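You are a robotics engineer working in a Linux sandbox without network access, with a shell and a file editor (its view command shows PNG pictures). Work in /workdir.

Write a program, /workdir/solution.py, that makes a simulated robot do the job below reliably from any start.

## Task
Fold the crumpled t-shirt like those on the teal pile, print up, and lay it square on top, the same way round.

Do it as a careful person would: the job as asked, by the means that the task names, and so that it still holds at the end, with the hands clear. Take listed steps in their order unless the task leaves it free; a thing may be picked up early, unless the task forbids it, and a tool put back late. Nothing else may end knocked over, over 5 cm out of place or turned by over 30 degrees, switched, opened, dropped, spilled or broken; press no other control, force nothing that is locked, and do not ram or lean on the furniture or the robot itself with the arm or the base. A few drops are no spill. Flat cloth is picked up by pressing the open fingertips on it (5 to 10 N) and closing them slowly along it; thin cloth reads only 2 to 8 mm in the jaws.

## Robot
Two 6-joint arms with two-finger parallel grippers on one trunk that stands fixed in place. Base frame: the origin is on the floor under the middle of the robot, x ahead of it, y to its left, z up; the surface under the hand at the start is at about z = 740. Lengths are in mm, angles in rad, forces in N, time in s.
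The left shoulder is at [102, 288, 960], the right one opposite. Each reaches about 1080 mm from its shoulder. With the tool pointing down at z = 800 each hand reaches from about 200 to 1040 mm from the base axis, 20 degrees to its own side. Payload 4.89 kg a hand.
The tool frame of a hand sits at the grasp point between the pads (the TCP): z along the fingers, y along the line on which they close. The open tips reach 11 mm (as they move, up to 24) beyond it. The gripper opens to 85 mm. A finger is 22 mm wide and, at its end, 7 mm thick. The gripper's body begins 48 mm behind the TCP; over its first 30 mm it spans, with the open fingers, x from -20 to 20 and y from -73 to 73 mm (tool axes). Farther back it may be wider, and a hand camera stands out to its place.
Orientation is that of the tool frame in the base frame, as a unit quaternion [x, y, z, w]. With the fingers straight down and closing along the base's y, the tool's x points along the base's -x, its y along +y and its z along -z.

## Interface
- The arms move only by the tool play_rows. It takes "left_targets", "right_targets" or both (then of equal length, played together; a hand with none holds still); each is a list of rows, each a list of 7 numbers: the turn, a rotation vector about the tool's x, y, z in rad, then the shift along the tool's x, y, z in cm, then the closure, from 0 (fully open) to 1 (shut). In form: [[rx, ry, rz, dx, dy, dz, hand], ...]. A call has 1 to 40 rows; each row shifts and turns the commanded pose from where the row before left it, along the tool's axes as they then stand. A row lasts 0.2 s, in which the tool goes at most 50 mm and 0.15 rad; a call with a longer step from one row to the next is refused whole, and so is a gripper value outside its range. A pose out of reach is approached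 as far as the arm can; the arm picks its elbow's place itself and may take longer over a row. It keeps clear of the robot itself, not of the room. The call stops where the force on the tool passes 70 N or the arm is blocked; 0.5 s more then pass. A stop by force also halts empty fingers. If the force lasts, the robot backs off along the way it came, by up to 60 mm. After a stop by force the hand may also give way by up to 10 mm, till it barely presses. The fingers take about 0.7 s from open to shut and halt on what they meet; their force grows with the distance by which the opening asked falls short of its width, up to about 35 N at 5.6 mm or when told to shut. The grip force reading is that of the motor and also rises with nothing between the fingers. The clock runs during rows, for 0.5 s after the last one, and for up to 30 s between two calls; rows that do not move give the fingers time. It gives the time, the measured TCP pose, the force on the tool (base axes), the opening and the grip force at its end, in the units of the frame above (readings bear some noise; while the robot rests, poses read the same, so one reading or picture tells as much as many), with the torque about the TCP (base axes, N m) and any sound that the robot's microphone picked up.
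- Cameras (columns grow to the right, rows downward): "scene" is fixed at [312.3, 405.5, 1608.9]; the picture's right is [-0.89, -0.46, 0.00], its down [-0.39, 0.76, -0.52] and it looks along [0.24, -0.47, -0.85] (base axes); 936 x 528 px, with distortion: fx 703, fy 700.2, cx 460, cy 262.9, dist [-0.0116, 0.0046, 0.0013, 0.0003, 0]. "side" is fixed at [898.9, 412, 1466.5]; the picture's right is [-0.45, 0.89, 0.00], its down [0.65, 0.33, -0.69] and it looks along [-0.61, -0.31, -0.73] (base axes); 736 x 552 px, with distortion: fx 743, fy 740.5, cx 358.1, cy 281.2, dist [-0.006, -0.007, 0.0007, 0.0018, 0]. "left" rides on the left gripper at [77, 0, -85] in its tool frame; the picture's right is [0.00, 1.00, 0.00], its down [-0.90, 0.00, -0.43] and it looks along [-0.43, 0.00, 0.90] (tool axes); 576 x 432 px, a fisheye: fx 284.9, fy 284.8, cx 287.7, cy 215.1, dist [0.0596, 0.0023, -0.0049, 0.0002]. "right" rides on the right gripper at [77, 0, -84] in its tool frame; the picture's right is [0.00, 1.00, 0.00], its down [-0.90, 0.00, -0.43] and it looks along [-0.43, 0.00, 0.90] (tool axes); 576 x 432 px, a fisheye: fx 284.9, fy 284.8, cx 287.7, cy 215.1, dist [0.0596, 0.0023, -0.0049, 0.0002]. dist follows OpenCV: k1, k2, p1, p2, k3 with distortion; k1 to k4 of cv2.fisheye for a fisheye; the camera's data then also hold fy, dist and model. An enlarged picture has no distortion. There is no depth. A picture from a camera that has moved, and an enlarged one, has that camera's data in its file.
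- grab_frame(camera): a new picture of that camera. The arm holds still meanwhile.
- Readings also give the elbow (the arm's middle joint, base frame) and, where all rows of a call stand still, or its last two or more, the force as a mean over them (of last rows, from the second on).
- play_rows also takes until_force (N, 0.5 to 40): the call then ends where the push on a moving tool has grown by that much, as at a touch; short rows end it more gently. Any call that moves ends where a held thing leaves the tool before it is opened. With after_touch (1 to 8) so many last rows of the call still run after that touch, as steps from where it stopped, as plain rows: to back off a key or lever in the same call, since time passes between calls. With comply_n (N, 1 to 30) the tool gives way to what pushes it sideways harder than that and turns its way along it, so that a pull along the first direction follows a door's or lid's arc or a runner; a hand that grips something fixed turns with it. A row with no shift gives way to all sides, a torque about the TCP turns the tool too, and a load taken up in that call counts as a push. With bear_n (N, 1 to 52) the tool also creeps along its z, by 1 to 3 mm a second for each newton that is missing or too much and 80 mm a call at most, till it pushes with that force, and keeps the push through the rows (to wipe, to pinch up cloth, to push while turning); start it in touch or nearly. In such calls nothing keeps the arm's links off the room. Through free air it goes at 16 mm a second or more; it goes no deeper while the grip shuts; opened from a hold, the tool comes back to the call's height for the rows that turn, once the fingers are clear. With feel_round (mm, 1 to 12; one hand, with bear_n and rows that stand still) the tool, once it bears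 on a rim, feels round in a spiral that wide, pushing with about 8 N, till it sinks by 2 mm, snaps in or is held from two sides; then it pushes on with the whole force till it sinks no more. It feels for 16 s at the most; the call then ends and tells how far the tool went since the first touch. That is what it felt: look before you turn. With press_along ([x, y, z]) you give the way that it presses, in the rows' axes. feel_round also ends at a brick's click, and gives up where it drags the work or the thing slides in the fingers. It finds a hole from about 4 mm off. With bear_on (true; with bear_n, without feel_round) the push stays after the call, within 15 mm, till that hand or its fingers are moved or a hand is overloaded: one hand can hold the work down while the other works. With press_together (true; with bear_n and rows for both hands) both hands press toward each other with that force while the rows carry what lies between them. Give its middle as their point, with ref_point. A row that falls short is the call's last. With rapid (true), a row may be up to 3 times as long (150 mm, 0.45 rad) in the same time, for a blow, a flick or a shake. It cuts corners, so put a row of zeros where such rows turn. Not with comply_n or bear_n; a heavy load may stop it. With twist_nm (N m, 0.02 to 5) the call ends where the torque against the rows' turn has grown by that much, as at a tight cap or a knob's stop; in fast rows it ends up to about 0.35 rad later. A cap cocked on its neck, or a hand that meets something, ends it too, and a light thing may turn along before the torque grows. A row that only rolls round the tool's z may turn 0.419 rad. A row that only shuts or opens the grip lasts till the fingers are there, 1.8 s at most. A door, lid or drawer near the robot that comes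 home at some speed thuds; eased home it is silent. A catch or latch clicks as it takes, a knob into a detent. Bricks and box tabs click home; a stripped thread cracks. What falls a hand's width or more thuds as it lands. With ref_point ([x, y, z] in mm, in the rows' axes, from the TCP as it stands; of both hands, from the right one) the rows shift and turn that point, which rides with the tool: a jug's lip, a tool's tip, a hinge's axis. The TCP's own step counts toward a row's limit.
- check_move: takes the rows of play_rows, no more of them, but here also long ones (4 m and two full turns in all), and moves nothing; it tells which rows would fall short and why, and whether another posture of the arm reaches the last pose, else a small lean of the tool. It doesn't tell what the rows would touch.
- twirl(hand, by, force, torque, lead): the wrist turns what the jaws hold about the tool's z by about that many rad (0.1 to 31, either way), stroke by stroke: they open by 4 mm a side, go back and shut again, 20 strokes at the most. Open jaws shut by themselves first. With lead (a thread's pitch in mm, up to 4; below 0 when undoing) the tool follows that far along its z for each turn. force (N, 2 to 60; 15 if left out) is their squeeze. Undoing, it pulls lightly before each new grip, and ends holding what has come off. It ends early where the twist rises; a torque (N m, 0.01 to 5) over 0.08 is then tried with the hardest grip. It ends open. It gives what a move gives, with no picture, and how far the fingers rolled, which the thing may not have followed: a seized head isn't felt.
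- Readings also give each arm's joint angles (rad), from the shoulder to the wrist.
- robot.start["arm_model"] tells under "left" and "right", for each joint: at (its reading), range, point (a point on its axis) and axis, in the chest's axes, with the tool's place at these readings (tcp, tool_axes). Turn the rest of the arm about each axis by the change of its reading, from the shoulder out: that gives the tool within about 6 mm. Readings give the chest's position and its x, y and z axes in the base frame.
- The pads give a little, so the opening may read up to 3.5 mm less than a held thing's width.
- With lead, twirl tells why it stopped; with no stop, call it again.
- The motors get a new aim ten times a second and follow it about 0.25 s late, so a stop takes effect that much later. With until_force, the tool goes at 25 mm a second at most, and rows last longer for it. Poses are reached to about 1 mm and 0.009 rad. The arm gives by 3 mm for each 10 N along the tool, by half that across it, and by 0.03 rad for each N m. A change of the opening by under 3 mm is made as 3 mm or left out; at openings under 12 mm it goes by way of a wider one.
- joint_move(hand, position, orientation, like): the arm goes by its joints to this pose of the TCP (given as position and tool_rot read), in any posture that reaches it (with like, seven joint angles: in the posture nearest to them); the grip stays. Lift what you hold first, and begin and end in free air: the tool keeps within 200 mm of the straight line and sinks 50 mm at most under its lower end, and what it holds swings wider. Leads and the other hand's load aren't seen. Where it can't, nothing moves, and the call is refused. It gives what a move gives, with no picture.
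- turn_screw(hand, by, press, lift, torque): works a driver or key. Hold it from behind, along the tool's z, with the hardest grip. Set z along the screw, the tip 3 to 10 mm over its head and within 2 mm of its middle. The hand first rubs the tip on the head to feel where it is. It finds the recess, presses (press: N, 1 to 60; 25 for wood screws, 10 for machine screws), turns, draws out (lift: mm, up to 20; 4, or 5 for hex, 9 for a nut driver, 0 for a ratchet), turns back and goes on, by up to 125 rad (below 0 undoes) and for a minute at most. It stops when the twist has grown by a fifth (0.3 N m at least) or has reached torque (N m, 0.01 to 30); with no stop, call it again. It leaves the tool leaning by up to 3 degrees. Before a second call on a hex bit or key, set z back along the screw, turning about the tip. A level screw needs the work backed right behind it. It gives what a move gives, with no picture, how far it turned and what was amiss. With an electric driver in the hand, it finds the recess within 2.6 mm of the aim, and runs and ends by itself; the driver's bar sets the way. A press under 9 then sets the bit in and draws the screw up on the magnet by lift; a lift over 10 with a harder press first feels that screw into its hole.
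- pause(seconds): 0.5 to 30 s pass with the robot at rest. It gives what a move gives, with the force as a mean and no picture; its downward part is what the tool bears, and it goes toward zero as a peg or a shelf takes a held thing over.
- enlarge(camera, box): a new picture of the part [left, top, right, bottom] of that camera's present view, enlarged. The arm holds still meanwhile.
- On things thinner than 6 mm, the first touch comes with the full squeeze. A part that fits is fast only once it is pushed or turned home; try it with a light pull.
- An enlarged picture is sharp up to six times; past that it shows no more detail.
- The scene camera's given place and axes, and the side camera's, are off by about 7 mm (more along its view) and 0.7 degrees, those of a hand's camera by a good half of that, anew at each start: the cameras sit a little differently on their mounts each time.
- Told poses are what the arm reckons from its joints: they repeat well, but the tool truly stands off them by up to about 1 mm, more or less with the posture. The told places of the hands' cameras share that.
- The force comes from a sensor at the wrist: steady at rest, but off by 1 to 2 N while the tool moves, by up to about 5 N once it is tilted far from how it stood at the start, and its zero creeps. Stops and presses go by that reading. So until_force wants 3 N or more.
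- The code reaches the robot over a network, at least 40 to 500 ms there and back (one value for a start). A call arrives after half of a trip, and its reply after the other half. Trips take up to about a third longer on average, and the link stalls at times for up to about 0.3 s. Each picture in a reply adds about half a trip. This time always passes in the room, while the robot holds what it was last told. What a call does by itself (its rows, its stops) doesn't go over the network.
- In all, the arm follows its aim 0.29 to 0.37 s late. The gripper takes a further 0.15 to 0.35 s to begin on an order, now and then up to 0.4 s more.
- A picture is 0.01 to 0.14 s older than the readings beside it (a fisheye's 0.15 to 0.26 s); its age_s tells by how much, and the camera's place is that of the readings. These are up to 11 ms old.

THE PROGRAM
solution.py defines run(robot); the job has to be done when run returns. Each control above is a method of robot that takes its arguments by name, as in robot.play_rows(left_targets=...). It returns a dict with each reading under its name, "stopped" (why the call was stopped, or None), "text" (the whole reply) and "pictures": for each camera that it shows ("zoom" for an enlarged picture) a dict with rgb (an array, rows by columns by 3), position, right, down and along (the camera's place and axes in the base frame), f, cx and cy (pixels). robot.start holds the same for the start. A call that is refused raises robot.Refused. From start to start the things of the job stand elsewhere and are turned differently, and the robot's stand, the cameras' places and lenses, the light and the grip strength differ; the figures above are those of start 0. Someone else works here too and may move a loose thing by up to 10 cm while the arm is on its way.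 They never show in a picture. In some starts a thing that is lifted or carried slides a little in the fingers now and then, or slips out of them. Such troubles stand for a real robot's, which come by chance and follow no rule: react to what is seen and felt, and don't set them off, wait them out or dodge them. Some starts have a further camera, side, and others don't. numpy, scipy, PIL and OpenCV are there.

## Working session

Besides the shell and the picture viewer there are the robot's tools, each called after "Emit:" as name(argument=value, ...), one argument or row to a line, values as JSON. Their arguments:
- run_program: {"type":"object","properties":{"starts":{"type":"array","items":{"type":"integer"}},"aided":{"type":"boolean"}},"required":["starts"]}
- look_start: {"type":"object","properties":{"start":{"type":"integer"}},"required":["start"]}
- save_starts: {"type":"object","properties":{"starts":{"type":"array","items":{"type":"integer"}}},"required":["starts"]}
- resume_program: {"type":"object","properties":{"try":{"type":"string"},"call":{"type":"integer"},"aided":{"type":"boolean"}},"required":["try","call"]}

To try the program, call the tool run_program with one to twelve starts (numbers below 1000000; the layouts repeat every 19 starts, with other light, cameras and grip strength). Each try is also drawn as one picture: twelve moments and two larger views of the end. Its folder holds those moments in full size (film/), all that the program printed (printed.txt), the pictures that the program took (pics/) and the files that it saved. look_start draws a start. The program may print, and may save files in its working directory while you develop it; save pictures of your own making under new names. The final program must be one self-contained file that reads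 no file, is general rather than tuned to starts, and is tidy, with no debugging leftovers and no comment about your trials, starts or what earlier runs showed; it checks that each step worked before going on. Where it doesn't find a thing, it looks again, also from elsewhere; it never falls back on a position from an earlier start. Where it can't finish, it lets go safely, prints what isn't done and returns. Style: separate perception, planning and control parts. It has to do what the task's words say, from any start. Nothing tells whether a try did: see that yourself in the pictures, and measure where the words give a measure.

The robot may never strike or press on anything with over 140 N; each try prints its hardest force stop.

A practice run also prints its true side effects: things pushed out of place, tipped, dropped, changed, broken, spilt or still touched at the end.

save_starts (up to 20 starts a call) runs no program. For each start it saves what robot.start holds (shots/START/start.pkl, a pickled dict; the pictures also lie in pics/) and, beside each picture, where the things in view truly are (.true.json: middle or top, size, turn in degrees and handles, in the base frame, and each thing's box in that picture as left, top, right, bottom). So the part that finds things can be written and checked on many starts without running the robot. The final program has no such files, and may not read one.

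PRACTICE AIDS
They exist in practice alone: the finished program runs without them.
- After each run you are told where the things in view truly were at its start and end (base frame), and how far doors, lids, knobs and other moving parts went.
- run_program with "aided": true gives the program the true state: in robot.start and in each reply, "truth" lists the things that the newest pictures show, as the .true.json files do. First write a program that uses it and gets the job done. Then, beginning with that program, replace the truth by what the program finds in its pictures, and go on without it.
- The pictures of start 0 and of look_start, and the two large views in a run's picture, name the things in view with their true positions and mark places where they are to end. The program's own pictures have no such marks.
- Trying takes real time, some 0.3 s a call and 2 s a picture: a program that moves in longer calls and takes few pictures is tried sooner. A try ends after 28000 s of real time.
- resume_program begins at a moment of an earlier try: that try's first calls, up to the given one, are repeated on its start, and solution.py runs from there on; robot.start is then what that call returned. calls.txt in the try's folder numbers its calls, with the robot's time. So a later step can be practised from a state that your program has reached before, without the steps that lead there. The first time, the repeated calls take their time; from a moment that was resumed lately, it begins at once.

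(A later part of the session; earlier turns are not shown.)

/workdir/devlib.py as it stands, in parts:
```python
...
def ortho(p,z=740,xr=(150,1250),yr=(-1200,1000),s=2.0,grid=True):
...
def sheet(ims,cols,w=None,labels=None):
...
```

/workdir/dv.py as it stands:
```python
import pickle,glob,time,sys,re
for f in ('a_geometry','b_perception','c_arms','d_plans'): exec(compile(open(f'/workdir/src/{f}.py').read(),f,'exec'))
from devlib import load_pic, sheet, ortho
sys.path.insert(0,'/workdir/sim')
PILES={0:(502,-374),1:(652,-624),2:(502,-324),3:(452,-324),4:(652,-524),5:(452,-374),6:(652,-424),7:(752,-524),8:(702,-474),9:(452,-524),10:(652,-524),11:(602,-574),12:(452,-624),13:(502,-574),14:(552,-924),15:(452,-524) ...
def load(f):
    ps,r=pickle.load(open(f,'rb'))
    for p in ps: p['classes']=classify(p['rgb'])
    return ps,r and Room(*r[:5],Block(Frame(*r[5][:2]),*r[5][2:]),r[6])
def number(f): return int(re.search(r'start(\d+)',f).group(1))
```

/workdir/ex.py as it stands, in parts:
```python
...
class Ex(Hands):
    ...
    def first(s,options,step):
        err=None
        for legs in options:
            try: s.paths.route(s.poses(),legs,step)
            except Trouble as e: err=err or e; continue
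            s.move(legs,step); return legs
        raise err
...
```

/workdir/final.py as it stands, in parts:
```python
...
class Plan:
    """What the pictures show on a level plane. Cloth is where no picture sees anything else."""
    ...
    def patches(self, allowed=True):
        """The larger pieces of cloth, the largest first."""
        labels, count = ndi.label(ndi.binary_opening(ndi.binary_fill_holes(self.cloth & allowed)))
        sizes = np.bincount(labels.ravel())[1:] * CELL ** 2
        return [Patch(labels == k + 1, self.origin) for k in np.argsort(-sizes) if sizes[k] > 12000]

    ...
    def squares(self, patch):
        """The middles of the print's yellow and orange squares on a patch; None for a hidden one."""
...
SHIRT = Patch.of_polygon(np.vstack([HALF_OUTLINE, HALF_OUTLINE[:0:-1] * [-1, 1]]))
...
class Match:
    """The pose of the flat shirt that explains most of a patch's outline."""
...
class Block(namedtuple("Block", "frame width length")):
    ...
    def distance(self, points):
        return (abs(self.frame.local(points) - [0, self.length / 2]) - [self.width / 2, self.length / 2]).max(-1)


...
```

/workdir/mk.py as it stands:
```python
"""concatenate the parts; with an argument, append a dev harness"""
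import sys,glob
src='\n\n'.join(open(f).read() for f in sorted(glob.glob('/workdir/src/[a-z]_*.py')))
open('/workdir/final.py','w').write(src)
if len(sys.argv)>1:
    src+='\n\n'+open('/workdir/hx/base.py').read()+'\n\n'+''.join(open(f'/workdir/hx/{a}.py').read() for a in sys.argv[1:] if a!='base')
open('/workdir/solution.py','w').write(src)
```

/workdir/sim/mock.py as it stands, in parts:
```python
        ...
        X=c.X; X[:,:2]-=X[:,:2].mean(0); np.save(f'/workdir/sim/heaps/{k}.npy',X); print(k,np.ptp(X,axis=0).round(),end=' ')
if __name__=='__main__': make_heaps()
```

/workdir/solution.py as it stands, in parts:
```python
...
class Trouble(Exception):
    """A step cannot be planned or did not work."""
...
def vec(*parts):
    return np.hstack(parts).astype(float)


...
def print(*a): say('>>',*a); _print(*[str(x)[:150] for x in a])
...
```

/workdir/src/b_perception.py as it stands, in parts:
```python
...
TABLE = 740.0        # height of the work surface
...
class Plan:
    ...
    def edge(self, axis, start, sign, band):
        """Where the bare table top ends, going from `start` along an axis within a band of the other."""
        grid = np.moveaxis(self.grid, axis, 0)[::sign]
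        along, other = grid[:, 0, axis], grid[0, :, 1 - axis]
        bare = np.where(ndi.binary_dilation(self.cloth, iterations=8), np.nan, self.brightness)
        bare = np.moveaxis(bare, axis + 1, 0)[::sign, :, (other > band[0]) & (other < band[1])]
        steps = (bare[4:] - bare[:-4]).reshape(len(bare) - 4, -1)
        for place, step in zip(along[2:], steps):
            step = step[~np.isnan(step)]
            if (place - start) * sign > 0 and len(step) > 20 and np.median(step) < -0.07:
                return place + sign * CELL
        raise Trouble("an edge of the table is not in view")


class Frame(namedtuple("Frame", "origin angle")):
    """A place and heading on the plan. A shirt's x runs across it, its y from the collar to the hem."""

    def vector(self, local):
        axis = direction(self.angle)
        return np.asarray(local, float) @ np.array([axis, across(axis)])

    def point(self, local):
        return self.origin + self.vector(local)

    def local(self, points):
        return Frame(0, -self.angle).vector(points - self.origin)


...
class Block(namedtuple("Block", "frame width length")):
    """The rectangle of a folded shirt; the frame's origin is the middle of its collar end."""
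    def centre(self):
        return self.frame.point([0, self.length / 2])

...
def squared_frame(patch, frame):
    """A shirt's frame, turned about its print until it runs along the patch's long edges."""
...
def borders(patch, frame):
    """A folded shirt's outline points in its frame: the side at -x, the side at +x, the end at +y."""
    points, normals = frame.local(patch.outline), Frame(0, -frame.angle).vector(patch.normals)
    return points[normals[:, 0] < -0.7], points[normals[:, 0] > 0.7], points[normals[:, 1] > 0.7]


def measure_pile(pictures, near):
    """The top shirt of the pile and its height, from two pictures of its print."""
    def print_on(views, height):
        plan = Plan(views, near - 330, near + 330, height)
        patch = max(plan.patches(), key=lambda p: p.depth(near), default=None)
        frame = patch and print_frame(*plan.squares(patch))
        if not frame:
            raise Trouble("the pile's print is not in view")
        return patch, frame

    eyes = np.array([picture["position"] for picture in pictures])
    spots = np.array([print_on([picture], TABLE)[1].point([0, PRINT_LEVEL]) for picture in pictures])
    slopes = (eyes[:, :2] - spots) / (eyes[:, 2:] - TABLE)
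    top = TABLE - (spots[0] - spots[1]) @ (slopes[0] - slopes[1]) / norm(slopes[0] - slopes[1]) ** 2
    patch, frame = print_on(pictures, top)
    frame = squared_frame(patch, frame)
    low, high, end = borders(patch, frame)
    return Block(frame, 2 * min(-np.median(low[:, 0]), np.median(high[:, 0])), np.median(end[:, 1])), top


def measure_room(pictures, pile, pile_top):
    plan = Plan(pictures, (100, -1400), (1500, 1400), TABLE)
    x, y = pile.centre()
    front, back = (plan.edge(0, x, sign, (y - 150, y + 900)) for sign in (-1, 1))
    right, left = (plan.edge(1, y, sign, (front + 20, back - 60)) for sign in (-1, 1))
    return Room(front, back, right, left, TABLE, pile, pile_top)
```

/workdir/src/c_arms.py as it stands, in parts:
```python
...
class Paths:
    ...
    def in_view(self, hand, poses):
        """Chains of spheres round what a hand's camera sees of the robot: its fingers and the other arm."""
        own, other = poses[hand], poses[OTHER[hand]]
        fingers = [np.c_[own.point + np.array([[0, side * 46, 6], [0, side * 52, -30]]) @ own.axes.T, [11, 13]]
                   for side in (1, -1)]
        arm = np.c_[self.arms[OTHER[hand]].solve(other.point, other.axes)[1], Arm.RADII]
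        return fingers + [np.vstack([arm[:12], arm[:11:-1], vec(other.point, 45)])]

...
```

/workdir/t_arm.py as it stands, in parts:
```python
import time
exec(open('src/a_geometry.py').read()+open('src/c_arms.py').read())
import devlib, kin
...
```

View /workdir/v/a.png

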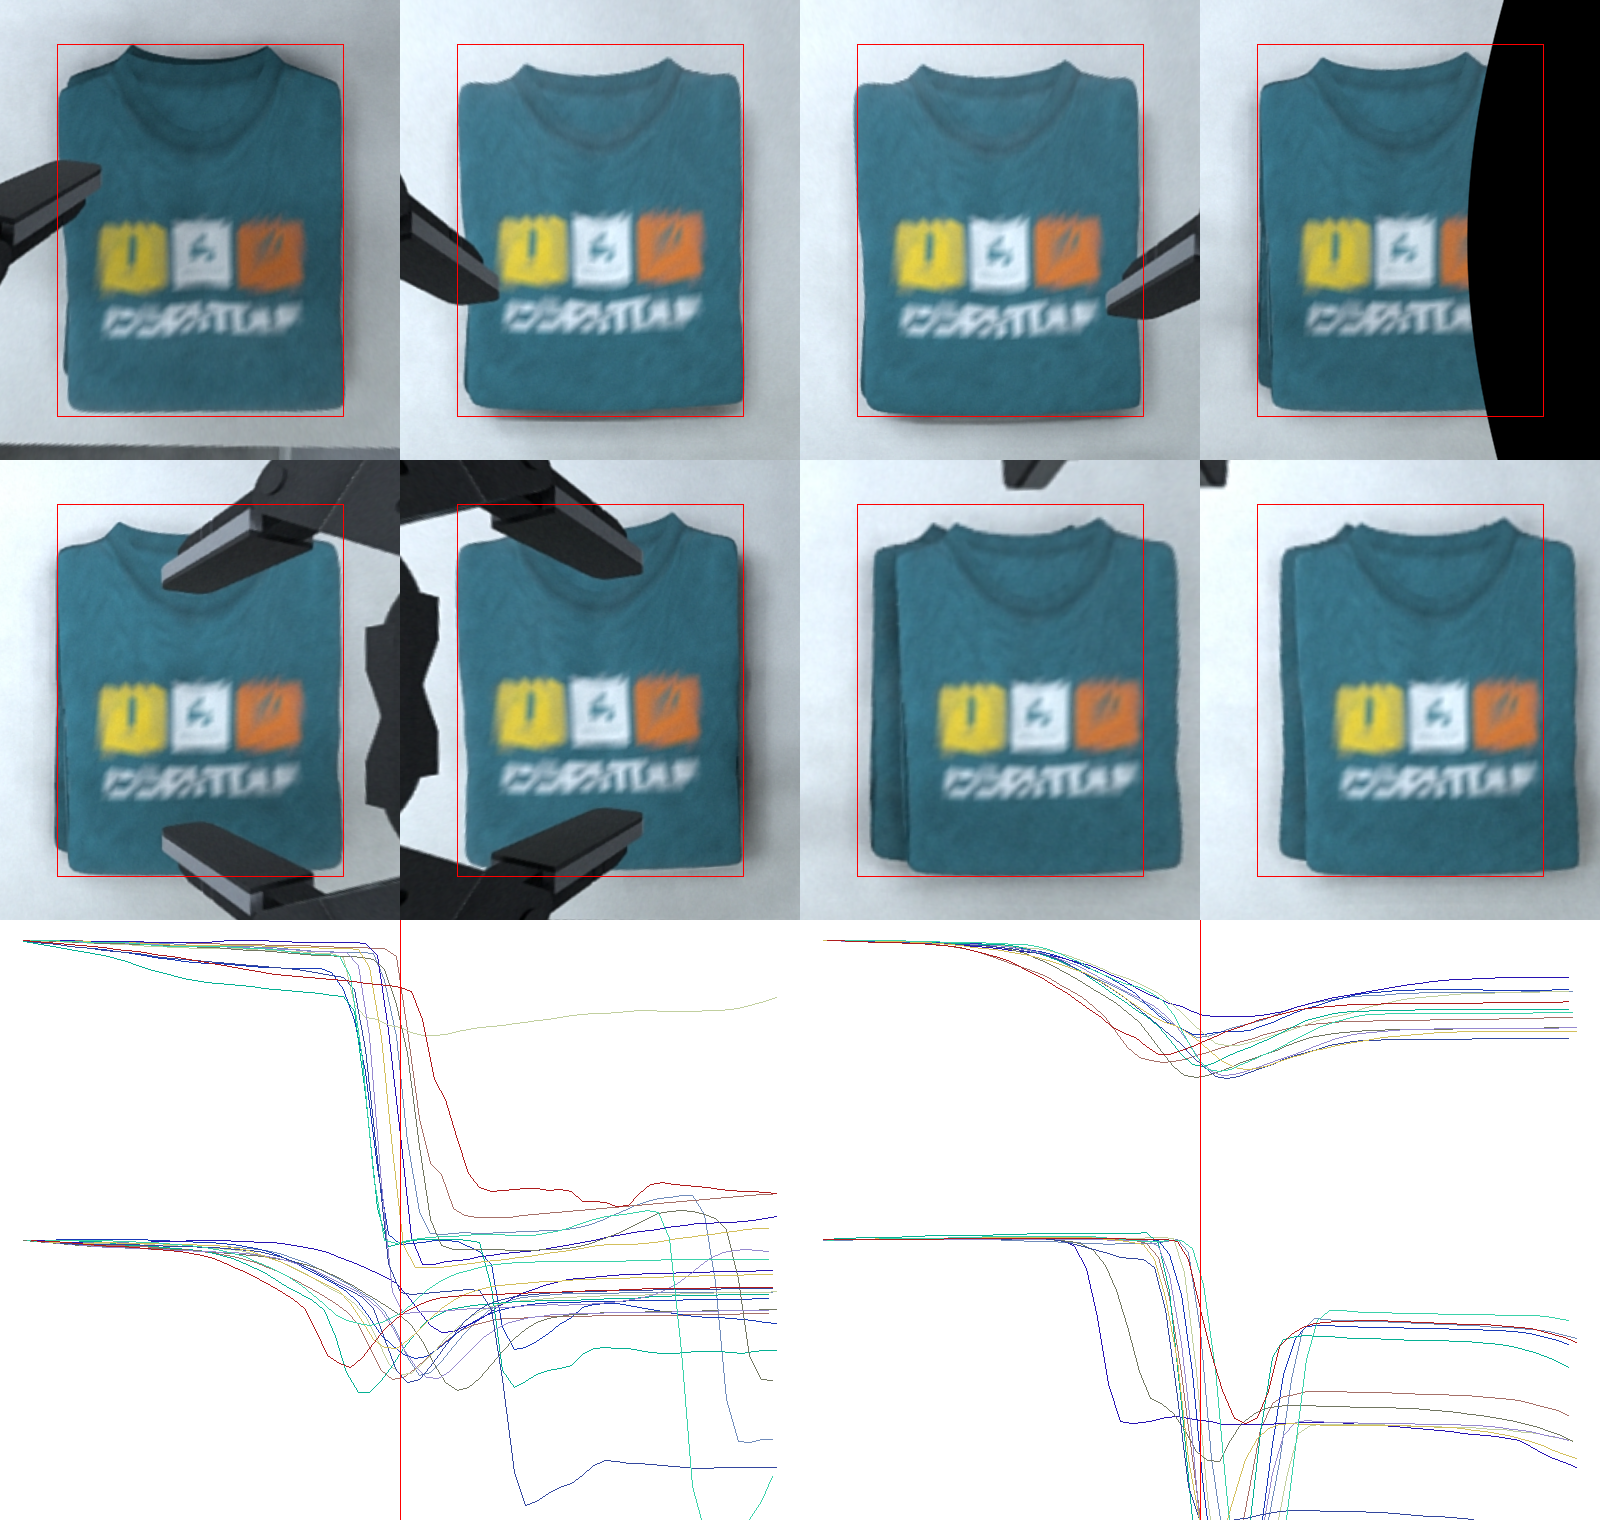

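```bash
cd /workdir; export OMP_NUM_THREADS=1
python3 - <<'E'
s=open('src/b_perception.py').read()
a=s.index("        steps = (bare[4:]"); b=s.index("class Frame")
s=s[:a]+'''        steps = np.diff(bare, axis=0).reshape(len(bare) - 1, -1)
        slope = np.array([np.nanmedian(step) if np.isfinite(step).sum() > 20 else 0 for step in steps])
        falls = np.flatnonzero(((along[1:] - start) * sign > 0) & (np.convolve(slope, np.ones(10), "same") < -0.09))
        if not len(falls):
            raise Trouble("an edge of the table is not in view")
        return along[1 + falls[0] + slope[falls[0]:falls[0] + 20].argmin()]


'''+s[b:]
s=s.replace('''    patch, frame = print_on(pictures, top)
    frame = squared_frame(patch, frame)
    low, high, end = borders(patch, frame)
    return Block(frame, 2 * min(-np.median(low[:, 0]), np.median(high[:, 0])), np.median(end[:, 1])), top
''','''    patch, frame = print_on(pictures, top - 0.3 * (top - TABLE))
    frame = squared_frame(patch, frame)
    low, high = frame.local(patch.outline).min(0), frame.local(patch.outline).max(0)
    return Block(Frame(frame.point([0, low[1]]), frame.angle), 2 * min(-low[0], high[0]), high[1] - low[1]), top
''')
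open('src/b_perception.py','w').write(s)
s=open('src/c_arms.py').read()
s=s.replace("np.array([[0, side * 46, 6], [0, side * 52, -30]]) @ own.axes.T, [11, 13]]","np.array([[0, side * 47, 9], [0, side * 56, -30]]) @ own.axes.T, [13, 16]]")
open('src/c_arms.py','w').write(s)
E
python3 - <<'E'
from dv import *
for d in sorted(glob.glob('runs/006_*'),key=number):
    px,py=PILES[number(d)]; ps=load(d+'/p003.pkl')[0]+load(d+'/p006.pkl')[0]
    b,t=measure_pile(load(d+'/p008.pkl')[0]+load(d+'/p010.pkl')[0],vec(px,py)); r=measure_room(ps,b,t)
    print(number(d),(np.r_[r[:4],b.centre(),math.degrees(b.frame.angle),b.width,b.length,t]-[px-255,px+545,py-268,py+1188,px,py,91,286,372,779]).round())
E
python3 mk.py base; python3 loc.py solution.py a 0 1 7 14 | cut -c1-400; grep -hE '^(room|>>|match|HOLD)' loc/a_start*/log.txt | cut -c1-200
```

```text
0 [ -6.  -5.  -5.   6. -11. -10.  -1.  -5. -18.  -9.]
1 [ -6. -17.   5.   1.  -8.  -4.  -1.  -4. -14.  -4.]
3 [  2.  -9.   2.   4.  -4.  -1.  -1.  -3. -16. -14.]
7 [ -4. -12.  -8. -21.  -5. -10.  -0.  -5. -14.  -5.]
11 [  8.   0.   0.   5.  -6.   1.  -0.  -2. -15.   2.]
12 [  5.  -3.  11.   1.  -3.  -1.  -1.  -7. -17.  -8.]
13 [ -9.  -5. -12. -13.  -5. -10.  -0.  -3. -18.   1.]
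14 [  1.   2.  -4.   4.  -3.  -5.  -1.  -7. -15.  -5.]
15 [  2.   0.  -2.   0.  -3.  -9.  -0.  -6. -17. -15.]
16 [ -2.   5.   4.   0.  -6.  -6.  -1.  -6. -17. -11.]
17 [  3.   1.  17.  10.  -3.  -4.  -1.  -6. -16.  -5.]
18 [-13.  -9.  16.   3. -11.   5.  -1.  -8. -18. -11.]
0:0 real 101 sim 371 active 219 open 0.87  [] 
7:7 real 42 sim 171 active 72 open 0.84  [] 
1:1 real 152 sim 537 active 348 open 0.53  [] 
14:14 real 181 sim 526 active 372 open 0.5  [] 
room [ 244. 1045. -644.  817.  740.] pile [ 506. -382.] 90.0 [294. 386.] 777
match 279 up False area 52596.0 holds [] 0
match 744 up False area 151767.0 holds [] 0
match 394 up False area 191664.0 holds [] 0
match 839 up False area 195597.0 holds [] 0
match 749 up False area 187146.0 holds ['shoulders'] 0
HOLD shoulders [[513.0, 157.0], [709.0, 490.0]]
match 835 up True area 220095.0 holds [] 0
match 980 up True area 163701.0 holds [] 0
match 441 up False area 96624.0 holds [] 0
match 964 up False area 176643.0 holds ['hem'] 0
HOLD hem [[849.0, 533.0], [497.0, 319.0]]
match 1262 up True area 279891.0 holds ['side'] 0
HOLD side [[955.0, -5.0], [431.0, 54.0]]
match 989 up False area 287685.0 holds ['hem'] 0
HOLD hem [[508.0, -79.0], [939.0, -66.0]]
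match 920 up False area 294012.0 holds ['hem'] 0
HOLD hem [[951.0, -12.0], [949.0, 426.0]]
match 1074 up False area 298125.0 holds ['side', 'hem'] 0
HOLD side [[953.0, 427.0], [385.0, 380.0]]
>> Trying again: the right hand cannot reach that far.
match 1078 up False area 297621.0 holds ['side', 'hem'] 0
HOLD side [[953.0, 426.0], [382.0, 379.0]]
>> Trying again: the arms would meet.
match 1097 up False area 297783.0 holds ['side', 'hem'] 0
HOLD side [[954.0, 425.0], [382.0, 380.0]]
>> Trying again: the right hand cannot reach that far.
match 1096 up False area 297711.0 holds ['side', 'hem'] 0
HOLD side [[951.0, 429.0], [385.0, 379.0]]
>> Trying again: the arms would meet.
match 1064 up False area 297738.0 holds ['side', 'hem'] 0
HOLD hem [[959.0, -15.0], [950.0, 429.0]]
match 1183 up False area 302220.0 holds ['side', 'hem'] 0
HOLD side [[968.0, 426.0], [391.0, 386.0]]
>> Trying again: the right hand cannot reach that far.
match 1189 up False area 302184.0 holds ['side', 'hem'] 0
HOLD hem [[962.0, -15.0], [964.0, 431.0]]
match 837 up False area 290466.0 holds ['side', 'hem'] 0
HOLD side [[942.0, 428.0], [388.0, 382.0]]
>> Trying again: the arms would meet.
match 867 up False area 290790.0 holds ['side', 'hem'] 0
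HOLD hem [[942.0, -15.0], [942.0, 428.0]]
match 832 up False area 288180.0 holds ['side', 'hem'] 0
HOLD side [[960.0, 428.0], [415.0, 373.0]]
>> Trying again: the arms would meet.
match 838 up False area 288396.0 holds ['side', 'hem'] 0
HOLD hem [[972.0, -12.0], [962.0, 427.0]]
>> Not done: the shirt is not folded on the pile.
room [  292.  1090. -1187.   274.   740.] pile [ 552. -923.] 90.3 [294. 387.] 780
match 270 up False area 54756.0 holds [] 0
match 689 up False area 188379.0 holds ['side'] 0
HOLD side [[441.0, -264.0], [773.0, 194.0]]
match 495 up False area 138996.0 holds [] 0
>> Trying again: the hands cannot get there.
match 504 up False area 138951.0 holds [] 0
match 948 up False area 211077.0 holds ['shoulders'] 0
HOLD shoulders [[435.0, -111.0], [707.0, 162.0]]
match 1039 up True area 262134.0 holds [] 0
match 531 up False area 161361.0 holds [] 0
>> Trying again: the hands cannot get there.
match 528 up False area 161361.0 holds [] 0
match 1032 up False area 218457.0 holds ['shoulders'] 0
HOLD shoulders [[422.0, -102.0], [694.0, 174.0]]
match 1159 up True area 269514.0 holds [] 0
match 393 up False area 124002.0 holds [] 0
match 489 up True area 86967.0 holds [] 0
match 418 up False area 107307.0 holds [] 0
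match 569 up True area 94680.0 holds [] 0
>> Trying again: the hands cannot get there.
match 571 up True area 94752.0 holds [] 0
match 322 up False area 55908.0 holds [] 0
match 446 up False area 89874.0 holds ['hem'] 0
match 471 up False area 84591.0 holds ['hem'] 0
>> Trying again: the hands cannot get there.
match 456 up False area 84438.0 holds ['hem'] 0
match 548 up False area 95004.0 holds ['hem'] 0
HOLD hem [[841.0, 164.0], [571.0, -220.0]]
match 497 up False area 161280.0 holds ['hem'] 0
match 530 up False area 149319.0 holds ['shoulders'] 0
HOLD shoulders [[753.0, -385.0], [519.0, -78.0]]
match 1019 up True area 226449.0 holds [] 0
>> Trying again: the hands cannot get there.
match 1013 up True area 226755.0 holds [] 0
match 495 up False area 118116.0 holds [] 0
>> Not done: the shirt is not folded on the pile.
room [ 391. 1186. -884.  568.  740.] pile [ 656. -622.] 90.5 [294. 384.] 778
match 393 up False area 50022.0 holds [] 0
match 456 up False area 85536.0 holds ['hem'] 0
match 551 up False area 171513.0 holds [] 0
match 348 up False area 141957.0 holds ['shoulders'] 0
match 453 up False area 149994.0 holds ['side'] 0
match 531 up False area 176364.0 holds ['hem'] 0
HOLD hem [[725.0, 374.0], [478.0, 10.0]]
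match 1321 up True area 291888.0 holds ['side', 'side', 'shoulders', 'hem'] 0
HOLD side [[1024.0, -209.0], [496.0, -185.0]]
match 722 up False area 266787.0 holds [] 0
match 1257 up True area 205920.0 holds ['shoulders'] 0
HOLD shoulders [[435.0, 13.0], [670.0, 321.0]]
match 906 up False area 273915.0 holds ['hem'] 0
HOLD hem [[431.0, 218.0], [440.0, -216.0]]
match 1420 up True area 295029.0 holds ['side', 'side', 'shoulders', 'hem'] 0
HOLD side [[1021.0, 221.0], [493.0, 187.0]]
match 1088 up False area 293904.0 holds ['side'] 0
HOLD side [[487.0, 270.0], [565.0, -290.0]]
match 1448 up True area 291366.0 holds ['side'] 0
HOLD side [[504.0, 254.0], [577.0, -307.0]]
match 1071 up False area 291330.0 holds ['side', 'hem'] 0
HOLD hem [[906.0, 272.0], [534.0, 246.0]]
match 1239 up True area 286083.0 holds ['side', 'shoulders'] 0
HOLD shoulders [[470.0, -164.0], [485.0, 222.0]]
match 756 up False area 264870.0 holds ['hem'] 0
HOLD hem [[445.0, 176.0], [455.0, -196.0]]
match 1074 up True area 286389.0 holds [] 0
match 434 up False area 142659.0 holds ['side'] 0
match 947 up True area 221409.0 holds [] 0
match 721 up False area 180936.0 holds [] 0
match 1371 up True area 216054.0 holds ['shoulders'] 0
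HOLD shoulders [[441.0, 27.0], [700.0, 315.0]]
match 896 up False area 272133.0 holds ['hem'] 0
HOLD hem [[426.0, 203.0], [440.0, -234.0]]
match 1237 up True area 287739.0 holds ['side', 'shoulders'] 0
HOLD side [[1020.0, 218.0], [484.0, 180.0]]
match 980 up False area 284319.0 holds ['hem'] 0
HOLD hem [[919.0, 271.0], [491.0, 263.0]]
match 1481 up True area 289728.0 holds ['side', 'side', 'shoulders', 'hem'] 0
HOLD shoulders [[505.0, -186.0], [499.0, 201.0]]
match 801 up False area 273807.0 holds ['hem'] 0
HOLD hem [[446.0, 194.0], [426.0, -204.0]]
match 1304 up True area 298494.0 holds ['side', 'side', 'shoulders', 'hem'] 2
HOLD side fold [[432.0, 104.0], [1020.0, 159.0]]
match 770 up True area 172629.0 holds [] 1
room [ 502. 1306. -803.  658.  740.] pile [ 759. -530.] 90.1 [294. 386.] 781
match 250 up False area 49050.0 holds [] 0
match 460 up False area 136296.0 holds ['side'] 0
>> Trying again: the hands cannot get there.
match 456 up False area 136323.0 holds ['side'] 0
match 519 up False area 171819.0 holds [] 0
match 691 up False area 187407.0 holds ['hem'] 0
HOLD hem [[536.0, -136.0], [948.0, -292.0]]
match 1003 up False area 276057.0 holds ['side', 'hem'] 0
HOLD side [[1086.0, -164.0], [514.0, -138.0]]
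>> Trying again: the hands cannot get there.
match 1003 up False area 276444.0 holds ['side', 'hem'] 0
HOLD side [[1088.0, -164.0], [514.0, -136.0]]
>> Trying again: the hands cannot get there.
match 999 up False area 276219.0 holds ['side', 'hem'] 0
HOLD side [[1092.0, -160.0], [517.0, -135.0]]
>> Trying again: the hands cannot get there.
match 1004 up False area 276300.0 holds ['side', 'hem'] 0
HOLD hem [[1091.0, -162.0], [1063.0, 276.0]]
>> Trying again: the hands cannot get there.
match 997 up False area 276327.0 holds ['side', 'hem'] 0
HOLD side [[1092.0, -162.0], [514.0, -137.0]]
>> Trying again: the hands cannot get there.
match 989 up False area 276363.0 holds ['side', 'hem'] 0
HOLD hem [[1092.0, -161.0], [1060.0, 277.0]]
>> Trying again: the hands cannot get there.
match 994 up False area 276201.0 holds ['side', 'hem'] 0
HOLD side [[1092.0, -161.0], [513.0, -137.0]]
>> Trying again: the hands cannot get there.
match 996 up False area 276381.0 holds ['side', 'hem'] 0
HOLD hem [[1091.0, -164.0], [1061.0, 276.0]]
>> Trying again: the hands cannot get there.
match 1006 up False area 276453.0 holds ['side'] 0
HOLD side [[1088.0, -164.0], [511.0, -137.0]]
>> Trying again: the hands cannot get there.
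match 1001 up False area 276327.0 holds ['side', 'hem'] 0
HOLD hem [[1088.0, -163.0], [1062.0, 275.0]]
>> Trying again: the hands cannot get there.
match 998 up False area 276228.0 holds ['side', 'hem'] 0
HOLD side [[1090.0, -163.0], [513.0, -137.0]]
>> Trying again: the hands cannot get there.
match 998 up False area 276309.0 holds ['side', 'hem'] 0
HOLD hem [[1092.0, -161.0], [1060.0, 276.0]]
>> Trying again: the hands cannot get there.
>> Not done: the shirt is not folded on the pile.
```

```bash
cd /workdir; export OMP_NUM_THREADS=1
cat > lk.py <<'E'
"""lk.py cols scale dir[:first[:count]]... : sheet of the looks with the match"""
from dv import *
def tile(f,k=3.,wide=False):
    ps,r=load(f)
    if r is None: return
    pl=Plan(ps,(r.front-12,r.right),(r.back,r.left)); pa=pl.patches(r.pile.distance(pl.grid)>45)
    x1=r.back+10; y1=r.left+20; y0=r.right if wide else r.pile.centre()[1]+120
    im=np.ascontiguousarray(ortho(ps[0],744,(r.front-40,x1),(y0,y1),k,False)); uv=lambda q:(int((y1-q[1])/k),int((x1-q[0])/k)); t=''
    if pa:
        p=pa[0]; m=Match(p,pl.squares(p))
        for q,ok in list(zip(m.frame.point(SHIRT.outline),m.fits))[::2]: cv2.circle(im,uv(q),1,(0,255,0) if ok else (0,0,255),-1)
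        t=f'q{m.quality:.0f} {"UP" if m.print_up else ""} a{p.area/1000:.0f}'
    cv2.putText(im,f'{number(f)}:{f[-7:-4]} '+t,(3,12),0,.45,(255,0,0),1); return im
if __name__=='__main__':
    ims=[]
    for a in sys.argv[3:]:
        d,*o=a.split(':'); o=[int(x) for x in o]+[0,99][len(o):]
        fs=[f for f in sorted(glob.glob(d+'/p*.pkl')) if int(f[-7:-4])>=o[0]]
        ims+=[t for t in (tile(f,float(sys.argv[2])) for f in fs[:o[1]]) if t is not None]
    cv2.imwrite('v/a.png',sheet(ims,int(sys.argv[1])))
E
python3 lk.py 7 4 loc/a_start0_0:11:14 loc/a_start1_1:11:14 loc/a_start14_14:11:7
```

```text
(no output)
```

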